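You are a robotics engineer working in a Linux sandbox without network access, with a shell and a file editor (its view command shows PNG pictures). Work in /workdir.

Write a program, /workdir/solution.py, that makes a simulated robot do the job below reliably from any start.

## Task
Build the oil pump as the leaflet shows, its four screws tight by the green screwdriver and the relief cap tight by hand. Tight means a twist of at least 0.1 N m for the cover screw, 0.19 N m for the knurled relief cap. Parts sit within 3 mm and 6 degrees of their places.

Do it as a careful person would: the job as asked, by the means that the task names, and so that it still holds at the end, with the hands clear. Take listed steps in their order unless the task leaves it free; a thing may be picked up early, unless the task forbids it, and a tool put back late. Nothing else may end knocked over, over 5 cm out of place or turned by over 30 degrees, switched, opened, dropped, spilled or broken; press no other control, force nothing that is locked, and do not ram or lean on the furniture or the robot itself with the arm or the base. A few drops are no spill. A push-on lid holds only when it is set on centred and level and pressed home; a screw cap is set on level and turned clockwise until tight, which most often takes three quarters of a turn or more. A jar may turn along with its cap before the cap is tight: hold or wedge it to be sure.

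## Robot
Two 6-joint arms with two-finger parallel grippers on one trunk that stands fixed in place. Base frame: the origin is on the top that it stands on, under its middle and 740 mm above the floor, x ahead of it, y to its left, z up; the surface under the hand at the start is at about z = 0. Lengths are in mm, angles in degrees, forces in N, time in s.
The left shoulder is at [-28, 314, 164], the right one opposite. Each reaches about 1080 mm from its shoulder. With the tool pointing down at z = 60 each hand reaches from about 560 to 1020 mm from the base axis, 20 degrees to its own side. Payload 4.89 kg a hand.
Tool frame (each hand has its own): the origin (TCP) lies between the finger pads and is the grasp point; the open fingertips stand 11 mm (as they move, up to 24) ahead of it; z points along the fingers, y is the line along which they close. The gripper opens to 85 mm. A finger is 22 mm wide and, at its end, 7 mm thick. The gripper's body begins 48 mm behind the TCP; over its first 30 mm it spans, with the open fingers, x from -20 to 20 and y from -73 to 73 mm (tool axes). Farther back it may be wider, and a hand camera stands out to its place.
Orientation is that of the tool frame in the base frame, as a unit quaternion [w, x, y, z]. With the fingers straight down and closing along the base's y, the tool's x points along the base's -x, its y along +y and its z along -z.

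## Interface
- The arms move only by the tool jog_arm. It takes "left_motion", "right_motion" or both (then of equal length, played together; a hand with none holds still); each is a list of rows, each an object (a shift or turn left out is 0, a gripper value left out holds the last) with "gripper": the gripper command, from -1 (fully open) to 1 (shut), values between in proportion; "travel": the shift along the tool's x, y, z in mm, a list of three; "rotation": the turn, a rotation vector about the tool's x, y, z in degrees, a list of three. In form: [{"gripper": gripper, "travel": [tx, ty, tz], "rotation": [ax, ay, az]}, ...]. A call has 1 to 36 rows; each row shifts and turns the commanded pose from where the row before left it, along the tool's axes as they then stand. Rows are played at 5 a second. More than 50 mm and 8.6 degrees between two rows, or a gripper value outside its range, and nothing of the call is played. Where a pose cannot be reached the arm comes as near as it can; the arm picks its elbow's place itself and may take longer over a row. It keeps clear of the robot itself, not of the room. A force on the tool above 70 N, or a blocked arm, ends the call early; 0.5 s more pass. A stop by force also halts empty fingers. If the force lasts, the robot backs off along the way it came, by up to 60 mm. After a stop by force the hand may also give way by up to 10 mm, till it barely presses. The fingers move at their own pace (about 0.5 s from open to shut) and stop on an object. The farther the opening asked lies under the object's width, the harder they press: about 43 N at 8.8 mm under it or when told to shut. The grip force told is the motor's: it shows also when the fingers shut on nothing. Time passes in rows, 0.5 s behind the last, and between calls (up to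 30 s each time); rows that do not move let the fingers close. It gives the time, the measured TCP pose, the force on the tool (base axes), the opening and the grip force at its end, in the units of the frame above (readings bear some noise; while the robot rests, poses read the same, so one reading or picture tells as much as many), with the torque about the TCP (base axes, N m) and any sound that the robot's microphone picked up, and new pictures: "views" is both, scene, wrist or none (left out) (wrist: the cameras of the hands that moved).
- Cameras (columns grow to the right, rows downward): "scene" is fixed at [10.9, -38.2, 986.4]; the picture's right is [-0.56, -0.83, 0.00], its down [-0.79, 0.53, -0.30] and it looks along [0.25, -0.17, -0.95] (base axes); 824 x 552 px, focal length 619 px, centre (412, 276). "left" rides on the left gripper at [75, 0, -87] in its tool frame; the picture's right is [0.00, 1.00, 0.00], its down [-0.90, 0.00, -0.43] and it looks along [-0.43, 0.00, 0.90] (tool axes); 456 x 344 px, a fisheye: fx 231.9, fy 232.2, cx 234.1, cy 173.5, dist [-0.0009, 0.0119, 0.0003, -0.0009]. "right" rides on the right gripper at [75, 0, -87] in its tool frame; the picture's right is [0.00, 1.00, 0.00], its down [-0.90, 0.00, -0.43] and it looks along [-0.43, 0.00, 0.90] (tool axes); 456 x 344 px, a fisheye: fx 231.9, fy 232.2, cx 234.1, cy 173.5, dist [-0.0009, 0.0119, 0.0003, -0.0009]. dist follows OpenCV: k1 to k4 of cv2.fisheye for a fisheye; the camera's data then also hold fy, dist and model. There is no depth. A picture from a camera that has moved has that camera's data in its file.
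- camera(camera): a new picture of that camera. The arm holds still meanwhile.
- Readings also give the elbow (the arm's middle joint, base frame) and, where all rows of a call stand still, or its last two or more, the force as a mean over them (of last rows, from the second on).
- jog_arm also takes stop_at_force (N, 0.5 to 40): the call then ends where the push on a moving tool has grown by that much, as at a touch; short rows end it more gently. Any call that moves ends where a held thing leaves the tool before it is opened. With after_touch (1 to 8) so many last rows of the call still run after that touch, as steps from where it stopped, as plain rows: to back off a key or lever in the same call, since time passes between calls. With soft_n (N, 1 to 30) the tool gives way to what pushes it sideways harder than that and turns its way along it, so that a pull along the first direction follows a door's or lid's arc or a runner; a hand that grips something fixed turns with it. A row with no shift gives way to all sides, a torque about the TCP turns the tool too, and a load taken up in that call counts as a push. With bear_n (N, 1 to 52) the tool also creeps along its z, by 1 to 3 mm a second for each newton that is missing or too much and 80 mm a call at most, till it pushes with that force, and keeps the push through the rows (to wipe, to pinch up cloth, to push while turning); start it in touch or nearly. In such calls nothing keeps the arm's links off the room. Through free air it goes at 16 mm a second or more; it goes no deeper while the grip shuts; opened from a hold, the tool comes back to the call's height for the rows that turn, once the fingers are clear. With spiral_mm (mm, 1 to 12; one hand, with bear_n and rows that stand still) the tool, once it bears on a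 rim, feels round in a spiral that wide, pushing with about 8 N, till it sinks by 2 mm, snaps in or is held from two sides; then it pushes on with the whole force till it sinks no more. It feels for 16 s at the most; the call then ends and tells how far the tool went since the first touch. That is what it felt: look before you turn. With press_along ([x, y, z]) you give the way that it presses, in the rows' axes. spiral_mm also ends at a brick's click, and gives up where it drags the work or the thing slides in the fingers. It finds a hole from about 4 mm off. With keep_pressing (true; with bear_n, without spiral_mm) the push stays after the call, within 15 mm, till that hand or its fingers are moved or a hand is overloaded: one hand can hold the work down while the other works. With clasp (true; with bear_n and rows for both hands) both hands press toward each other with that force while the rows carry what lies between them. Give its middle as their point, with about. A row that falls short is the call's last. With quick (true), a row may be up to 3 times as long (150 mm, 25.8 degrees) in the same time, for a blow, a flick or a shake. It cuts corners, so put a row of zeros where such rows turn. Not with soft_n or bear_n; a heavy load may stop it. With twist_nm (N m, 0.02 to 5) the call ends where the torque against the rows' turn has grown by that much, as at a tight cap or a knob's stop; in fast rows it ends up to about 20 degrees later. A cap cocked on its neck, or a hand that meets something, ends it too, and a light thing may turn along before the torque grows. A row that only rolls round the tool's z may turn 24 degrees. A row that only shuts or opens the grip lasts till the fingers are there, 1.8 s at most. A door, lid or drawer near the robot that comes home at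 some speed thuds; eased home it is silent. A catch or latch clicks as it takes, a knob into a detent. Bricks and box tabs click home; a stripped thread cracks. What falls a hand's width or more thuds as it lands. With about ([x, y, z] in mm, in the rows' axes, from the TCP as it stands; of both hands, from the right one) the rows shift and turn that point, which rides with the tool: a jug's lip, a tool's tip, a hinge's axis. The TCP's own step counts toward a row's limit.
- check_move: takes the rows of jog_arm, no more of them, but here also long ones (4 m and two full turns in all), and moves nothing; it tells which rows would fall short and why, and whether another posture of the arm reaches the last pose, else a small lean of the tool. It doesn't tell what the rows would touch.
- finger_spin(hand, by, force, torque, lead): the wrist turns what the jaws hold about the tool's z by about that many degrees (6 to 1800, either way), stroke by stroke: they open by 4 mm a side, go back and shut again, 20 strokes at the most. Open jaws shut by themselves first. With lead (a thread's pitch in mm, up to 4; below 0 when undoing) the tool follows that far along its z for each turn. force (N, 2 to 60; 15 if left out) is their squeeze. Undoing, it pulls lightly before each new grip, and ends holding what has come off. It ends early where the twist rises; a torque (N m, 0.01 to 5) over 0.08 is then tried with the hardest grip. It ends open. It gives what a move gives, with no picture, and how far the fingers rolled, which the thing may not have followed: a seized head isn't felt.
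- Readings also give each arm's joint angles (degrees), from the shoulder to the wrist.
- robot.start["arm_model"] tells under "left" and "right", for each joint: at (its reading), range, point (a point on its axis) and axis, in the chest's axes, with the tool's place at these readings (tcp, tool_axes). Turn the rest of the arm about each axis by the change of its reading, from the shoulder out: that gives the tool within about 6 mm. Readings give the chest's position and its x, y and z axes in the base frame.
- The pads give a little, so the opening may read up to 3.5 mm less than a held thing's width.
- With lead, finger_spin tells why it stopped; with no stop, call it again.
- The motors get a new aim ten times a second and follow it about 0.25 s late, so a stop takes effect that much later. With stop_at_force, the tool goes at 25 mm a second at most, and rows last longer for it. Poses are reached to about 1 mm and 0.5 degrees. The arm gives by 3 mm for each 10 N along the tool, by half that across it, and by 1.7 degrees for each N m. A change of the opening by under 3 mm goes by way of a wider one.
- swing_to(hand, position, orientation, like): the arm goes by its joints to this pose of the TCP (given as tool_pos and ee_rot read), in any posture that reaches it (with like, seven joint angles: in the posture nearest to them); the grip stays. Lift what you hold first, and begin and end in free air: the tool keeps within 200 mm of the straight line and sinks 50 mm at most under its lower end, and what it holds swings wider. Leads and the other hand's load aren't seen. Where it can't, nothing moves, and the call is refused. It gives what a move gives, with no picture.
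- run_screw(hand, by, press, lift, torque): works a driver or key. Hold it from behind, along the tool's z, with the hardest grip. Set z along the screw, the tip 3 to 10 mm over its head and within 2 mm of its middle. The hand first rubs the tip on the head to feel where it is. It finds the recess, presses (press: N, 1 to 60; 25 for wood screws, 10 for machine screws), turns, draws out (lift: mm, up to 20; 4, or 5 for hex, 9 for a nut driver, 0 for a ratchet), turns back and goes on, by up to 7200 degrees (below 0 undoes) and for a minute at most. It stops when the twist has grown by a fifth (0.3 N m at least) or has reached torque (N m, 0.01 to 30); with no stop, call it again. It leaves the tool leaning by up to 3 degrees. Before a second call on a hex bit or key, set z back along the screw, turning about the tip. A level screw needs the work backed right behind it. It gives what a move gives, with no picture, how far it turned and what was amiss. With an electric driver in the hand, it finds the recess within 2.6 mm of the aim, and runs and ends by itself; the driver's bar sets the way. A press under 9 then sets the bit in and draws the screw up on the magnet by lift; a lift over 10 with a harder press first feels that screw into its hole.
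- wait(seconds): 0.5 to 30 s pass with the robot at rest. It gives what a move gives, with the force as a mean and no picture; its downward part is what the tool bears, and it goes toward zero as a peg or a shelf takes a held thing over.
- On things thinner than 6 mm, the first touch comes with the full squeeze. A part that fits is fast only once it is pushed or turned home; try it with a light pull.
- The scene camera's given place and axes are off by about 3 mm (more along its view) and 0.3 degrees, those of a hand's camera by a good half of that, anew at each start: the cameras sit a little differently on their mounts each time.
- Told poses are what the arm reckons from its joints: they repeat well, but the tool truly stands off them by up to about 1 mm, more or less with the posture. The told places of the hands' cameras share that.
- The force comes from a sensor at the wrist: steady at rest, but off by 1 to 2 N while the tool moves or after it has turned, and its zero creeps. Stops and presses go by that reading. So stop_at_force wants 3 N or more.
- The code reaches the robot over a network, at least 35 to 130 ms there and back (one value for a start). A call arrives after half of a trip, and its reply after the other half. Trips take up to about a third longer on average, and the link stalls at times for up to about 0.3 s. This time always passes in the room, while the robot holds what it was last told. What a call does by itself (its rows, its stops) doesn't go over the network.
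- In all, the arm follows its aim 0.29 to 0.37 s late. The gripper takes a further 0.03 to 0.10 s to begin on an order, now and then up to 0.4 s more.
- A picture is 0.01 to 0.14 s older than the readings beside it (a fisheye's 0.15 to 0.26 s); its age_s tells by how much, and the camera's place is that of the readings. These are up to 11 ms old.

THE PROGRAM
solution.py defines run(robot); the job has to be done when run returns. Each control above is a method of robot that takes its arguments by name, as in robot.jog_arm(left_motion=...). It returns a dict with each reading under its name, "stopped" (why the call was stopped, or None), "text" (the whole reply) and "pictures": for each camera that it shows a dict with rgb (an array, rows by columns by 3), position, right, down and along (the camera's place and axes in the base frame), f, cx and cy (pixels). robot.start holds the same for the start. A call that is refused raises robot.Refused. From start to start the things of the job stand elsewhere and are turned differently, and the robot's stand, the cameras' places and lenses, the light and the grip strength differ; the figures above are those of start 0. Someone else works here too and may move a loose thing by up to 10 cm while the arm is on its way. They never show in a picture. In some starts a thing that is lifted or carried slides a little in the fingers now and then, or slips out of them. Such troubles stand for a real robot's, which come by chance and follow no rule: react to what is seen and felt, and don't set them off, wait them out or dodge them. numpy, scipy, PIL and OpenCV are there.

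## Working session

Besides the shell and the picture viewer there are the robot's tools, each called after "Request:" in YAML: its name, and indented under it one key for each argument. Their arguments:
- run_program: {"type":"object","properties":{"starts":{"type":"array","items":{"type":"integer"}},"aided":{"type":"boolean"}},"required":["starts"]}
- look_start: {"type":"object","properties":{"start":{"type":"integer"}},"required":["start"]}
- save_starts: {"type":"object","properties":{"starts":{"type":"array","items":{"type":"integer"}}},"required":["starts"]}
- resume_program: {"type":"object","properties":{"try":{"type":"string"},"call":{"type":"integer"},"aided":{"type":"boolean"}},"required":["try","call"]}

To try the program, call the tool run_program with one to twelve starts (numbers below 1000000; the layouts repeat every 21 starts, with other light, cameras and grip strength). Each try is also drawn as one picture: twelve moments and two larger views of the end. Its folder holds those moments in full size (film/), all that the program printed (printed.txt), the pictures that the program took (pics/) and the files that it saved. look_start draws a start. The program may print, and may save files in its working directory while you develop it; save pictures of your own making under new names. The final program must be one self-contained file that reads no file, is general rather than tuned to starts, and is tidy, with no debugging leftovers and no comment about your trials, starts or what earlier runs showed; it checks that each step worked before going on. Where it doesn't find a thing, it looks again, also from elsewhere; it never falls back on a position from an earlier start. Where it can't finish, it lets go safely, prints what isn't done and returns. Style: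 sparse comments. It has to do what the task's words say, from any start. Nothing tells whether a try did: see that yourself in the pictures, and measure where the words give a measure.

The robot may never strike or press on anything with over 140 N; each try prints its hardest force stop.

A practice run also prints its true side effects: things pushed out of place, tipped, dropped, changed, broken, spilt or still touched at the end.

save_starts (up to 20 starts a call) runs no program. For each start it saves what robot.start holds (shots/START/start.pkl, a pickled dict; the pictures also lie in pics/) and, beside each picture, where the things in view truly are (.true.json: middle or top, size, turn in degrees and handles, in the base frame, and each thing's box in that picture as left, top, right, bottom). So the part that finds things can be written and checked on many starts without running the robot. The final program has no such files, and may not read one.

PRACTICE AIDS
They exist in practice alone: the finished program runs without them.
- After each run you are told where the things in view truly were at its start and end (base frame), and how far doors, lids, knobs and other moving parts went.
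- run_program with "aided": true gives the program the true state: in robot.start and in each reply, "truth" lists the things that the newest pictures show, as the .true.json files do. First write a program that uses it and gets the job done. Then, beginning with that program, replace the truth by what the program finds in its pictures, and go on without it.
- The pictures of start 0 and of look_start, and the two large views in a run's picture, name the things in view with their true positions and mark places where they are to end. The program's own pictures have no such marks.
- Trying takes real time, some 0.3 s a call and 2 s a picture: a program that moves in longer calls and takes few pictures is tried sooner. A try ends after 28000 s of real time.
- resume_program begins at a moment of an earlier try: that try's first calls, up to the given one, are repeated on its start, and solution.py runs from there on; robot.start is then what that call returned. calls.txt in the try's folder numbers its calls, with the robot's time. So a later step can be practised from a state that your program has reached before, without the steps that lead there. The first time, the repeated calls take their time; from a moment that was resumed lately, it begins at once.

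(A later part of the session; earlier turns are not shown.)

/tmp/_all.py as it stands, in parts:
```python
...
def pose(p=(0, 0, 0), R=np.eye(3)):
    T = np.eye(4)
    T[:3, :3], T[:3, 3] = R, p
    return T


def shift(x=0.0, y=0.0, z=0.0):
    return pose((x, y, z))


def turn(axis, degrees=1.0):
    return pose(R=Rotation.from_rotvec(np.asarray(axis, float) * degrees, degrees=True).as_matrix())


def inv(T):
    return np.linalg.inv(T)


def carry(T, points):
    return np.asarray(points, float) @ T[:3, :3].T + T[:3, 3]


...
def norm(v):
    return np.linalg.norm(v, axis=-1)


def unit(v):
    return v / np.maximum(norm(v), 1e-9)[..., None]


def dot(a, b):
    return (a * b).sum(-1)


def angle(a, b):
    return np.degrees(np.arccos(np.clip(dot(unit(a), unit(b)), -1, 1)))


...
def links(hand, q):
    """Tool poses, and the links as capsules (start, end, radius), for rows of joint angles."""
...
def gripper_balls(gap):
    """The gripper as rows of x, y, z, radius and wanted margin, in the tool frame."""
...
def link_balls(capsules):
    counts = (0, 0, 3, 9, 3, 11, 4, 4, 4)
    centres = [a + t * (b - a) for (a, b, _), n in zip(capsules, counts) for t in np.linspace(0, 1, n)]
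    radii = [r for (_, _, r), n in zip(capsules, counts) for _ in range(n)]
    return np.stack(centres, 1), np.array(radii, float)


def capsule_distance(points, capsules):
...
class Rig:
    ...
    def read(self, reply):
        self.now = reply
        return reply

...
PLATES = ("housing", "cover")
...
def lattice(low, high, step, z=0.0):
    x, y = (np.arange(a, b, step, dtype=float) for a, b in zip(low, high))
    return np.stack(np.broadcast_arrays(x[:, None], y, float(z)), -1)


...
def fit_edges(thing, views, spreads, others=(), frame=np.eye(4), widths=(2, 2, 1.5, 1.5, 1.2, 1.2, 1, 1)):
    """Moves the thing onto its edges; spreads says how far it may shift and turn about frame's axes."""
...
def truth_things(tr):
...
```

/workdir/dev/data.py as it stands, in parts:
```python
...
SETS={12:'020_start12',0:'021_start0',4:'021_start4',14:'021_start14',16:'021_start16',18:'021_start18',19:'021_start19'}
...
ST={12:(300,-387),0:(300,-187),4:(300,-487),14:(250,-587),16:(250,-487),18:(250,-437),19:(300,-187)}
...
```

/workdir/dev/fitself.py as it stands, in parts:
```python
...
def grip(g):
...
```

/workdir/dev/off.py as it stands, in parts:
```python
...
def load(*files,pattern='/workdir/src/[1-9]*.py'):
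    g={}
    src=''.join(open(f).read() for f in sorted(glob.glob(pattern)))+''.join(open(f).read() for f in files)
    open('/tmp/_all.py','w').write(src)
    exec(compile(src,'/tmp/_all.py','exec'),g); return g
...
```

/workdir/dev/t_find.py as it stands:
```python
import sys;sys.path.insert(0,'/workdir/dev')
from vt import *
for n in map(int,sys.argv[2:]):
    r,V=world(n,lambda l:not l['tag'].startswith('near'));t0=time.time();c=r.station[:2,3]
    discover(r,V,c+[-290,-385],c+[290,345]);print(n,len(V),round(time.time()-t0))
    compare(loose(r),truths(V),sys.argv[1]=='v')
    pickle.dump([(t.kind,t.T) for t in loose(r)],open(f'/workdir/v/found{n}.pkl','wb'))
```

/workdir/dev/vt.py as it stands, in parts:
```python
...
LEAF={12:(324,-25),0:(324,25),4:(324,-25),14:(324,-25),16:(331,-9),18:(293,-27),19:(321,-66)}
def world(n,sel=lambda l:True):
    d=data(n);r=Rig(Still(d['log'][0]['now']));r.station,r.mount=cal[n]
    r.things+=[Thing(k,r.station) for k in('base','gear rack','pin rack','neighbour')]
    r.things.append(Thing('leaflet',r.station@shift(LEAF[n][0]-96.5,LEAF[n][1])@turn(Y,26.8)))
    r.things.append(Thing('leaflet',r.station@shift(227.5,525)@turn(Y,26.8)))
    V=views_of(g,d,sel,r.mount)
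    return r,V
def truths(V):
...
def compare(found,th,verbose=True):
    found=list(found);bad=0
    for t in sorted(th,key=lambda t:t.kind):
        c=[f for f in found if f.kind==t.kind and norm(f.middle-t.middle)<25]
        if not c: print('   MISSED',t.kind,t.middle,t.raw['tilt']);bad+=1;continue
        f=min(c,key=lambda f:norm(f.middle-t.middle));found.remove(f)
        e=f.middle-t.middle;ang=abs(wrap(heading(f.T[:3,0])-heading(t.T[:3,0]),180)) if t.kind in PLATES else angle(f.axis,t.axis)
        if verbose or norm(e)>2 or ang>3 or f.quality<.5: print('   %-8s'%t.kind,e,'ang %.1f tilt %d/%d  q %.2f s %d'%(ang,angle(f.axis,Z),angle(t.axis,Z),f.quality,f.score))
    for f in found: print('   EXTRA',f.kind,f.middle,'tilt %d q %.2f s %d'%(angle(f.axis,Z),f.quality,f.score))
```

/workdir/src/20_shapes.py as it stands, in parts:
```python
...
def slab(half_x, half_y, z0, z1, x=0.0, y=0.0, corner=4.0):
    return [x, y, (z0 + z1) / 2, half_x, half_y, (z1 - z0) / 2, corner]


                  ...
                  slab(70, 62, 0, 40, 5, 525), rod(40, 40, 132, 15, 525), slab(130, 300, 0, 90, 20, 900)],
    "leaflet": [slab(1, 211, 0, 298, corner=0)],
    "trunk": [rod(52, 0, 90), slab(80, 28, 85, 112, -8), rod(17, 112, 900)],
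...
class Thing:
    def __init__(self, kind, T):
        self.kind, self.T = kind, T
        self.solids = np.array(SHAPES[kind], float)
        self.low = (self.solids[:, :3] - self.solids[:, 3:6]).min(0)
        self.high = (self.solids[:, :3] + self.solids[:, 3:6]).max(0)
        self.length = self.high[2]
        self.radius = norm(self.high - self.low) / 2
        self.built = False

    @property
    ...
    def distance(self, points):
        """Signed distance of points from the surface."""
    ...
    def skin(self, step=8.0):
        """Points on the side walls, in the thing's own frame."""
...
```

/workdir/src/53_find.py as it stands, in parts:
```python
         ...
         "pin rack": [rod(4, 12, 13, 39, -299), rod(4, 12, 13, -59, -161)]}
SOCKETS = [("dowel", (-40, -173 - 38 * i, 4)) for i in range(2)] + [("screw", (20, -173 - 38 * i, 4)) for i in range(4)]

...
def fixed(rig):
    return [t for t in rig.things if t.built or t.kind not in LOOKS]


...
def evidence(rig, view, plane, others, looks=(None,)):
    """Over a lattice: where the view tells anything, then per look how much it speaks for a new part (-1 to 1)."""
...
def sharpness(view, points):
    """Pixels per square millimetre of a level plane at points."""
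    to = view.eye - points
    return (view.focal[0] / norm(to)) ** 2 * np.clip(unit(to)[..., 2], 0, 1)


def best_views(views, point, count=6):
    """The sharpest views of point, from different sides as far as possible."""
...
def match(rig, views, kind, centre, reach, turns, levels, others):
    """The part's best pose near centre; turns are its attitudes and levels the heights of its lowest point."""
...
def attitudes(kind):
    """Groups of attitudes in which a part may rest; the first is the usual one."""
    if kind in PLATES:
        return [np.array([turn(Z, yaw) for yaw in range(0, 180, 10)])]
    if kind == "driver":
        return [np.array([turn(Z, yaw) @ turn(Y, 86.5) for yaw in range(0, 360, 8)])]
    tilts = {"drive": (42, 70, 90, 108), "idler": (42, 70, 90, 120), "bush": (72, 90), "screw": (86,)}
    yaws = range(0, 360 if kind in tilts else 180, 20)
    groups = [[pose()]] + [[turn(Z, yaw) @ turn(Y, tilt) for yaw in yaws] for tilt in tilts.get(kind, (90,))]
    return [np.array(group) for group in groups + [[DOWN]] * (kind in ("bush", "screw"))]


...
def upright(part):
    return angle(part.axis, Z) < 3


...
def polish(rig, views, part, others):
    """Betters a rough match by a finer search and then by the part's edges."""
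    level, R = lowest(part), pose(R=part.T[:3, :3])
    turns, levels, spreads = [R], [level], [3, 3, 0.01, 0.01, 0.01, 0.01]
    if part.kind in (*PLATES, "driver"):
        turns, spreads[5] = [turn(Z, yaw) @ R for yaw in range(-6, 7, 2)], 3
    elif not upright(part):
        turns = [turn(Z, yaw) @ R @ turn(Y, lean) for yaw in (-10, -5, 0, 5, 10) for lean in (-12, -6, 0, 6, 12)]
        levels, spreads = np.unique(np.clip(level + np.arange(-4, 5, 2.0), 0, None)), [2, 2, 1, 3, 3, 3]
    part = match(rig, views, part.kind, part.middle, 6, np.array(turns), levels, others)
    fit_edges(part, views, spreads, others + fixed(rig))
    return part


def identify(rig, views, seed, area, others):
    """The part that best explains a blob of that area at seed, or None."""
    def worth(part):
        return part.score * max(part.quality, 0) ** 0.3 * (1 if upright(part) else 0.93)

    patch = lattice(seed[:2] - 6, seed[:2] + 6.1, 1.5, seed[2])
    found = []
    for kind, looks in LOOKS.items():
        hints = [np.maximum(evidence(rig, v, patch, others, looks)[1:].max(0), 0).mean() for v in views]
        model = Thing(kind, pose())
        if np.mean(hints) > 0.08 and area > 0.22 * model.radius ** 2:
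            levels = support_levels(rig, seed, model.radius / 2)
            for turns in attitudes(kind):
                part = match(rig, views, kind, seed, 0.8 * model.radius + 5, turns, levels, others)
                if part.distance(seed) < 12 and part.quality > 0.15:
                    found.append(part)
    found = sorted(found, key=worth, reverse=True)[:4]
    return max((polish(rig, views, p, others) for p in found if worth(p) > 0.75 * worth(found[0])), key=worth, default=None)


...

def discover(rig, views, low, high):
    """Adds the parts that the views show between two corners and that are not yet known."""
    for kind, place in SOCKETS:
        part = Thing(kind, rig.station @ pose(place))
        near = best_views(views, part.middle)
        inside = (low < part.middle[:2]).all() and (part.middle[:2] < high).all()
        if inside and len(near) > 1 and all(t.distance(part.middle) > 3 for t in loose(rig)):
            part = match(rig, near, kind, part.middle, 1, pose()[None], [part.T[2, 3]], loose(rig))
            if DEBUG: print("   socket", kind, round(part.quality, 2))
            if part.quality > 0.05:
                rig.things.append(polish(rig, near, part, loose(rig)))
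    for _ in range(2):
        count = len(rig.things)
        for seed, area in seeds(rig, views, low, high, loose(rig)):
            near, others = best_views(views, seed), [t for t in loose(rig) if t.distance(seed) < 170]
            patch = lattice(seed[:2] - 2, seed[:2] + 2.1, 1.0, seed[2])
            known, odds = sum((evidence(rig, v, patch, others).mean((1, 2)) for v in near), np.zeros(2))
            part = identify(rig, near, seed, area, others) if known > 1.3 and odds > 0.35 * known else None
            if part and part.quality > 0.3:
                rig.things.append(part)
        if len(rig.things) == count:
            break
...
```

View /workdir/v/a.png

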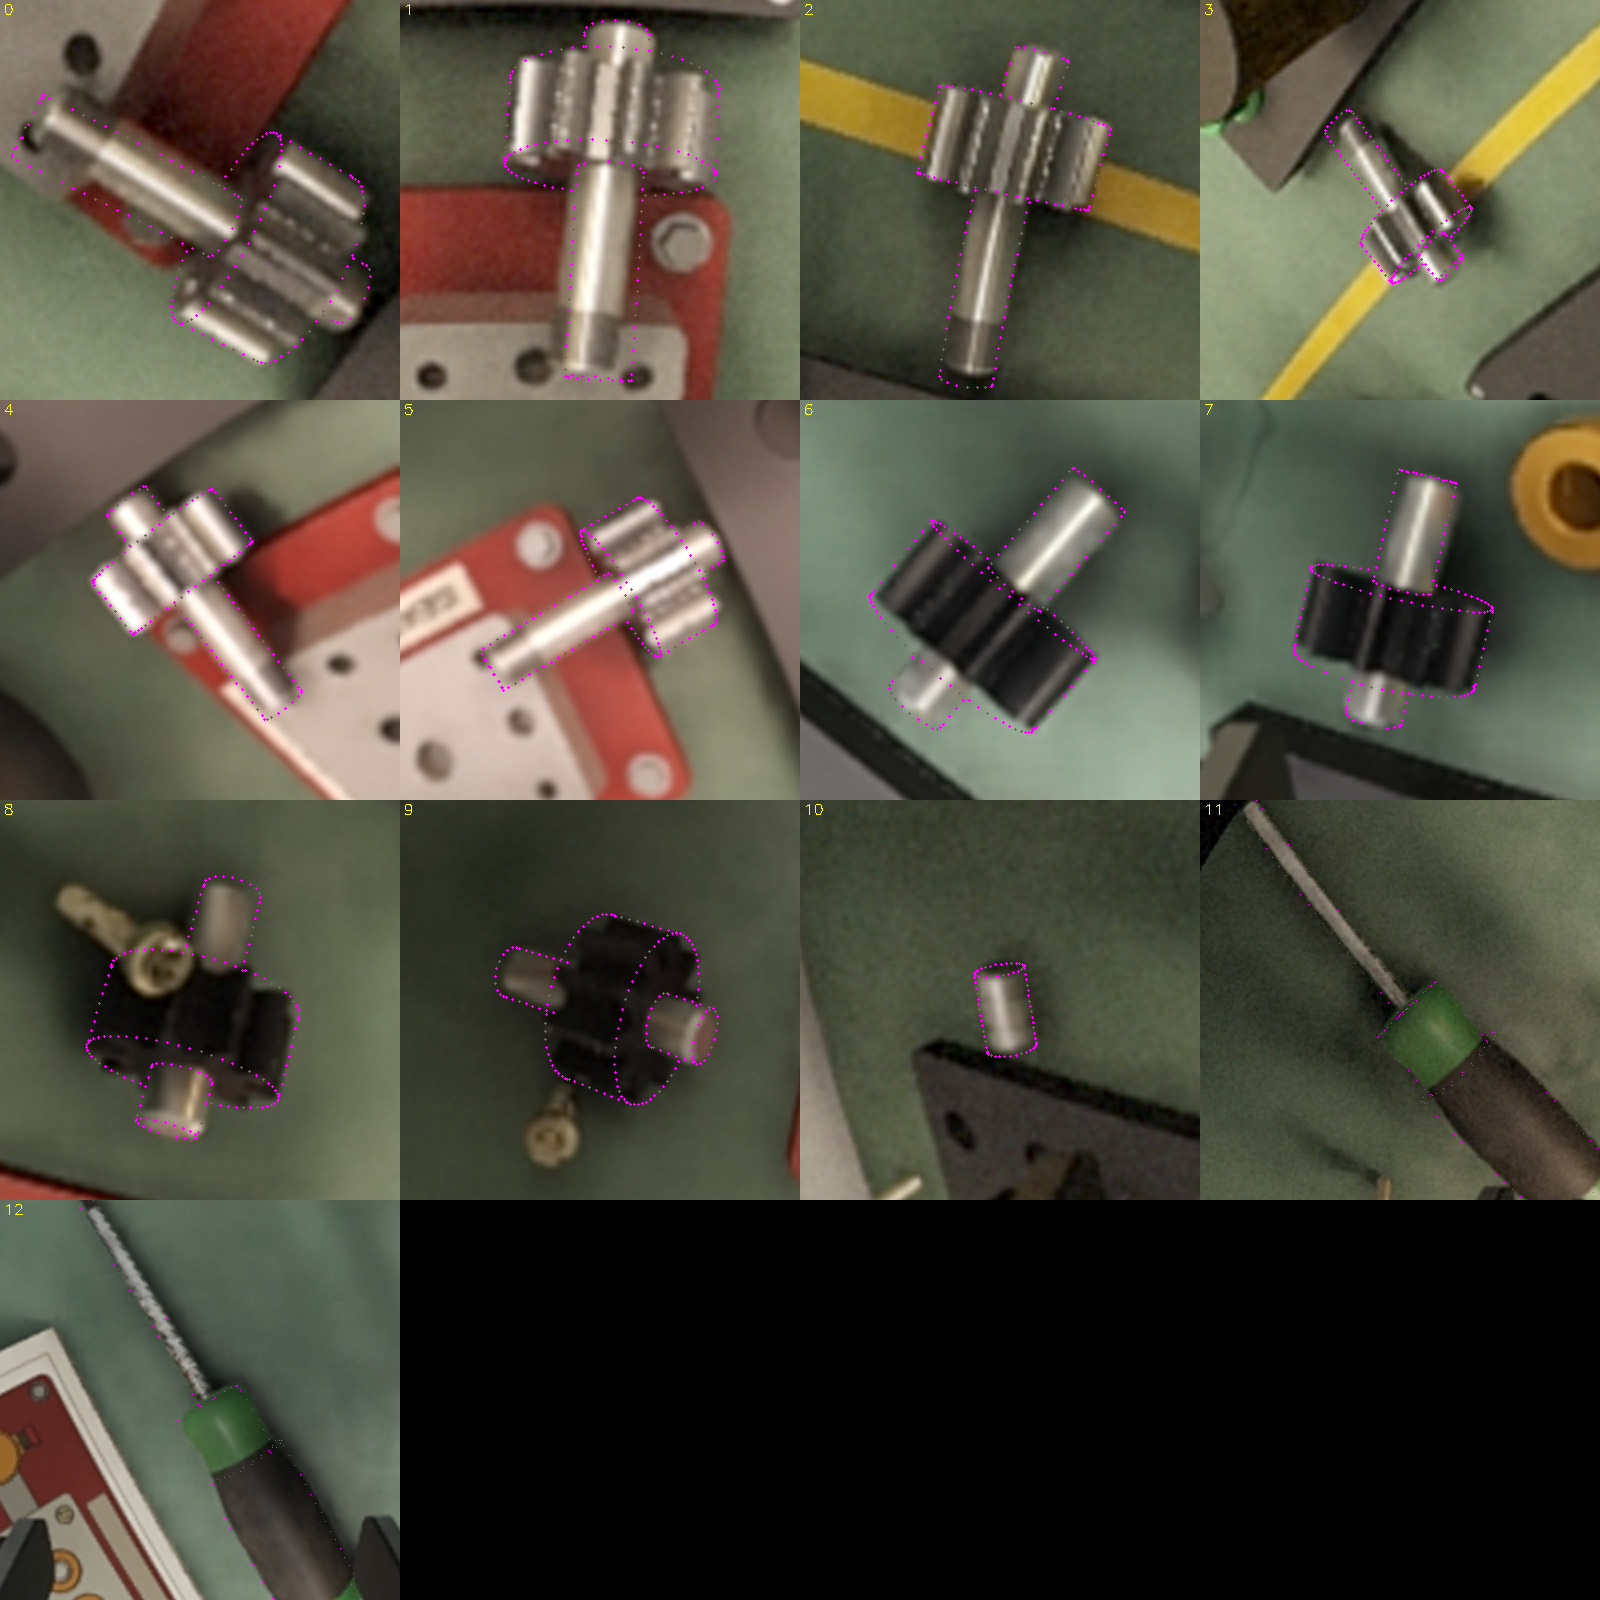

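```bash
cd /workdir; python3 - <<'E'
p='/workdir/src/20_shapes.py';s=open(p).read()
s=s.replace('"leaflet": [slab(1, 211, 0, 298, corner=0)]','"leaflet": [slab(80, 211, 0, 298, 79, corner=0)]')
s=s.replace('''        self.built = False
''','''        self.volume = 7 * self.solids[:, 3:6].prod(1).sum()
        self.built = False
''')
open(p,'w').write(s)
p='/workdir/src/53_find.py';s=open(p).read()
s=s.replace('area > 0.22 * model.radius ** 2','area > 0.2 * model.volume ** (2 / 3)').replace('part.quality > 0.05','part.quality > -0.2').replace('part and part.quality > 0.3','part and part.quality > 0.22')
s=s.replace('''    elif not upright(part):
        turns = [turn(Z, yaw) @ R @ turn(Y, lean) for yaw in (-10, -5, 0, 5, 10) for lean in (-12, -6, 0, 6, 12)]
        levels, spreads = np.unique(np.clip(level + np.arange(-4, 5, 2.0), 0, None)), [2, 2, 1, 3, 3, 3]
    part = match(rig, views, part.kind, part.middle, 6, np.array(turns), levels, others)
''','''    elif not upright(part):
        turns, spreads[5] = [turn(Z, yaw) @ R for yaw in range(-12, 13, 3)], 2
        if min(t.distance(carry(part.T, part.skin(4))).min() for t in others + fixed(rig)) < 2:
            turns = [T @ turn(Y, lean) for T in turns for lean in (-12, -6, 0, 6, 12)]
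            levels, spreads = np.unique(np.clip(level + np.arange(-4, 5, 2.0), 0, None)), [2, 2, 1, 2, 2, 2]
    part = match(rig, views, part.kind, part.middle, 6, np.array(turns), levels, others)
''').replace('"idler": (42, 70, 90, 120)','"idler": (41, 70, 90, 120.5)').replace('"drive": (42, 70, 90, 108)','"drive": (41, 69.5, 90, 108)')
s=s.replace('''def discover(''','''def place_leaflet(rig, views):
    """The leaflet's pose, from where the mat is hidden."""
    plane = lattice((130, -370), (300, 330), 2.0)
    seen = np.max([evidence(rig, v, carry(rig.station, plane), ())[1] * -np.float32(sharpness(v, carry(rig.station, plane)) > 0.15)
                   for v in views], 0)
    stencil = np.pad(np.full((12, 210), -1, np.float32), ((12, 0), (15, 15)), constant_values=1)
    score = cv2.matchTemplate(np.maximum(seen, 0) - np.float32(0.5), stencil, cv2.TM_CCORR)
    i, j = np.unravel_index(score.argmax(), score.shape)
    return rig.station @ pose(plane[i + 12, j + 120]) @ LEAN


def discover(''').replace('SOCKETS =','LEAN = turn(Y, 26.8)\nSOCKETS =')
open(p,'w').write(s)
p='/workdir/dev/vt.py';s=open(p).read()
s=s.replace("e=f.middle-t.middle;","e=f.middle-t.middle-ERR[0];").replace("LEAF={","ERR=[0]\nLEAF={").replace("    return r,V","    ERR[0]=(r.station[:3,3]-[*ST[n],0])*[1,1,0]\n    return r,V").replace("else angle(f.axis,t.axis)","else abs(angle(f.axis,Z)-angle(t.axis,Z))")
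open(p,'w').write(s)
E
cat > /tmp/a.py <<'E'
import sys;sys.path.insert(0,'/workdir/dev')
from vt import *
for n in SETS:
    r,V=world(n,lambda l:not l['tag'].startswith('near'))
    r.things[-2].T=r.station@shift(185,-25)@LEAN
    print(n,(inv(r.station)@place_leaflet(r,V))[:2,3]-LEAF[n]+[96.5,0])
    p=Thing('dowel',r.station@shift(-40,-249,4));print('  empty',match(r,best_views(V,p.middle),'dowel',p.middle,1,pose()[None],[4],[]).quality)
E
cat > dev/t_near.py <<'E'
import sys;sys.path.insert(0,'/workdir/dev')
from vt import *
import collections
E=collections.defaultdict(list)
for n in SETS:
    r,V=world(n);F=[Thing(*a) for a in pickle.load(open(f'/workdir/v/found{n}.pkl','rb'))]
    for tag in dict.fromkeys(v.tag for v in V if v.tag.startswith('near')):
        W=[v for v in V if v.tag==tag];kind=tag.split()[2]
        c=[t for t in truth_things(W[-1].truth) if t.kind==kind]
        if not c: continue
        t=min(c,key=lambda t:angle(t.middle-W[-1].eye,W[-1].T[:3,2]))
        f=[f for f in F if f.kind==kind and norm(f.middle-t.middle)<10]
        if not f or kind=='driver' or t.raw['tilt']>2: continue
        f=f[0];oth=[o for o in F if o is not f]+fixed(r)
        ref=Thing(kind,f.T);fit_edges(ref,best_views(V,f.middle,8),[3,3,.01,.01,.01,3 if kind in PLATES else .01],oth)
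        for v in W:
            p=Thing(kind,ref.T@shift(*np.random.normal(0,.5,2)));fit_edges(p,[v],[3,3,.01,.01,.01,3 if kind in PLATES else .01],oth)
            u=unit((t.middle-v.eye)*[1,1,0]);e=p.middle-ref.middle
            E[kind].append([dot(e,u),dot(e,np.cross(Z,u)),*(ref.middle-t.middle-ERR[0])[:2]])
np.set_printoptions(precision=2)
for k,e in E.items(): print('%-8s'%k,len(e),'mean',np.mean(e,0),'sd',np.std(e,0),'max',np.abs(e).max(0))
E
export OMP_NUM_THREADS=1; (python3 dev/t_find.py q 4 14 0;python3 /tmp/a.py) > /tmp/o1 2>&1 & python3 dev/t_find.py q 16 18 19 12 | grep -v socket; wait; cat /tmp/o1| grep -v socket; python3 dev/t_near.py
```

```text
16 38 35
   dowel    [-0.1  0.  -0.6] ang 0.0 tilt 0/0  q 0.28 s 119
   dowel    [-0.1  0.1 -0.6] ang 0.0 tilt 0/0  q 0.31 s 198
   driver   [ 0.1  2.3 -0.9] ang 3.5 tilt 86/89  q 0.66 s 10191
   idler    [-0.5  0.6 -0.5] ang 0.0 tilt 0/0  q 0.36 s 1732
18 37 37
   dowel    [-0.2  0.2 -1. ] ang 0.0 tilt 0/0  q 0.33 s 142
   dowel    [-0.5  0.1 -1. ] ang 0.0 tilt 0/0  q 0.18 s 68
   driver   [-0.3  2.9 -0.9] ang 3.5 tilt 86/89  q 0.62 s 11579
   idler    [ 0.1  0.4 -0.5] ang 0.0 tilt 0/0  q 0.40 s 1433
19 35 39
   dowel    [ 0.4  0.3 -0.7] ang 0.0 tilt 0/0  q 0.36 s 196
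   dowel    [ 0.5  0.2 -0.7] ang 0.0 tilt 0/0  q 0.10 s 51
   drive    [-0.4  1.4 -0.5] ang 0.0 tilt 0/0  q 0.49 s 2630
   driver   [-1.4  2.3 -0.9] ang 3.5 tilt 86/89  q 0.66 s 8547
12 46 43
   dowel    [ 0.2 -0.  -0.6] ang 0.0 tilt 0/0  q 0.39 s 229
   dowel    [ 0.3  0.2 -0.6] ang 0.0 tilt 0/0  q 0.10 s 60
   driver   [-0.8  1.8 -0.9] ang 3.5 tilt 86/89  q 0.64 s 11185
4 39 37
   dowel    [-0.   0.6 -0.8] ang 0.0 tilt 0/0  q 0.24 s 121
   dowel    [-0.1  0.4 -0.8] ang 0.0 tilt 0/0  q 0.41 s 218
   driver   [-0.2  1.8 -0.9] ang 3.5 tilt 86/89  q 0.55 s 10283
14 34 38
   dowel    [-0.   0.2 -0.3] ang 0.0 tilt 0/0  q 0.18 s 87
   dowel    [-0.7 -0.1 -0.3] ang 0.0 tilt 0/0  q 0.05 s 27
   drive    [-0.1  2.1  0. ] ang 0.0 tilt 107/108  q 0.74 s 2905
   driver   [-0.3  2.8 -0.9] ang 3.5 tilt 86/89  q 0.67 s 11425
   idler    [ 0.2  0.6 -0.5] ang 0.0 tilt 0/0  q 0.47 s 3563
0 35 41
   dowel    [ 0.5  0.3 -0.5] ang 0.0 tilt 0/0  q 0.31 s 162
   dowel    [ 0.6  0.4 -0.5] ang 0.0 tilt 0/0  q 0.16 s 81
   drive    [ 0.  -0.1 -2.1] ang 6.1 tilt 76/70  q 0.59 s 4216
   driver   [-0.3  2.6 -0.9] ang 3.5 tilt 86/89  q 0.63 s 9186
12 [2.5 1. ]
  empty -0.9609066
0 [2.5 1. ]
  empty -0.79631925
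4 [2.5 1. ]
  empty -0.9389665
14 [2.5 1. ]
  empty -0.9285387
16 [1.5 1. ]
  empty -0.9497727
18 [3.5 1. ]
  empty -0.9133375
19 [1.5 0. ]
  empty -0.9358248
piston   10 mean [-0.52 -0.27 -0.1   0.63] sd [0.53 0.46 0.56 0.46] max [1.42 0.93 1.04 1.42]
screw    56 mean [ 0.79  0.07 -0.04  0.39] sd [0.78 0.32 0.42 0.45] max [2.86 0.74 0.86 1.25]
spring   14 mean [ 0.38  0.02 -0.1   0.11] sd [0.52 0.24 0.3  0.42] max [1.17 0.57 0.53 0.66]
dowel    28 mean [-0.65  0.1   0.16 -0.04] sd [0.38 0.29 0.29 0.23] max [1.36 0.79 0.59 0.39]
cover    14 mean [-0.04  0.15 -0.05  0.44] sd [0.19 0.26 0.29 0.4 ] max [0.4  0.77 0.63 1.15]
cap      12 mean [ 0.17 -0.04  0.01  0.74] sd [0.61 0.3  0.36 0.48] max [1.02 0.51 0.6  1.26]
bush     28 mean [-0.3   0.1  -0.14  0.6 ] sd [0.25 0.27 0.58 0.49] max [0.73 0.72 1.   1.41]
housing  14 mean [-0.18  0.18 -0.34  0.72] sd [0.25 0.27 0.14 0.35] max [0.54 0.67 0.5  1.37]
drive    8 mean [-0.12  0.13 -0.27  0.99] sd [0.65 0.3  0.16 0.27] max [1.32 0.83 0.54 1.33]
idler    10 mean [-0.35 -0.02 -0.2   0.35] sd [0.32 0.27 0.24 0.19] max [0.89 0.48 0.44 0.64]
```

```bash
cd /workdir; grep -h FOLLOW runs/02*/printed.txt | cut -c1-520; cat > /tmp/a.py <<'E'
import sys;sys.path.insert(0,'/workdir/dev')
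from vt import *
def parts(hand,q):
    balls=gripper_balls(85);T,c=links(hand,q);grip=carry(T[0],balls[:,:3])[None];arm,rad=link_balls(c)
    print(q,'grip',[round(float((capsule_distance(grip,[k])-balls[:,3]).min())) for k in c[:6]],'wrist',[round(float((capsule_distance(arm[:,-12:],[k])-rad[-12:]).min())) for k in c[:4]],'trunk',Thing('trunk',pose()).distance(np.vstack([grip[0],arm[0]])).__sub__(np.r_[balls[:,3],rad]).min().round())
for q in([-3,-27,148,97,91,-93],[-49,-27,147,95,85,-80],[38.9,-27.6,137.4,77.7,98.9,-46],[13,-18,136,76,93,-71]): parts('right',q)
E
python3 /tmp/a.py
```

```text
FOLLOW right the arm fell short 286.9 ["right hand out of reach, approached as far as the arm can: row 7 (row 7: the arm would meet the robot's body; short by 8.0 mm and 1.0 degrees)"] [ -3.6 -25.6 147.3  96.7  91.  -92.6] [ -3. -27. 148.  97.  91. -93.] [-4.980e+01 -1.500e+01  1.051e+02  9.020e+01  9.010e+01  1.000e-01]
FOLLOW right the arm fell short 174.0 ["right hand out of reach, approached as far as the arm can: row 9 (row 9: the arm would meet the robot's body; short by 11.0 mm and 5.0 degrees)"] [ 38.9 -27.6 137.4  77.7  98.9 -46. ] [ 13. -18. 136.  76.  93. -71.] [ -9.9 -25.1  75.2  49.9  90.    0.3]
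FOLLOW right the arm fell short 340.7 ["right hand out of reach, approached as far as the arm can: row 22 (row 22: the arm would meet the robot's body; short by 1.0 mm and 5.0 degrees)"] [-49.1 -27.4 146.8  94.7  85.6 -74.9] [-49. -27. 147.  95.  85. -80.] [ -9.7 -14.9 104.7  89.8  90.2   0.3]
FOLLOW right the arm fell short 41.6 ['right hand out of reach, approached as far as the arm can: row 4 (row 4: the arm would meet the other arm; short by 21.0 mm and 4.0 degrees)'] [-35.4 -22.1  95.   73.   90.2   0.2] [-45. -22.  95.  73.  90.   0.] [ 69.3  43.9  62.6 131.1  93.9  98.3]
[-3, -27, 148, 97, 91, -93] grip [72, 80, 23, 33, 402, 110] wrist [167, 112, 105, 110] trunk 171.0
[-49, -27, 147, 95, 85, -80] grip [103, 88, 22, 34, 397, 115] wrist [176, 118, 108, 116] trunk 108.0
[38.9, -27.6, 137.4, 77.7, 98.9, -46] grip [98, 87, 25, 37, 344, 79] wrist [208, 160, 139, 150] trunk 173.0
[13, -18, 136, 76, 93, -71] grip [104, 91, 23, 33, 353, 95] wrist [206, 171, 145, 155] trunk 168.0
```

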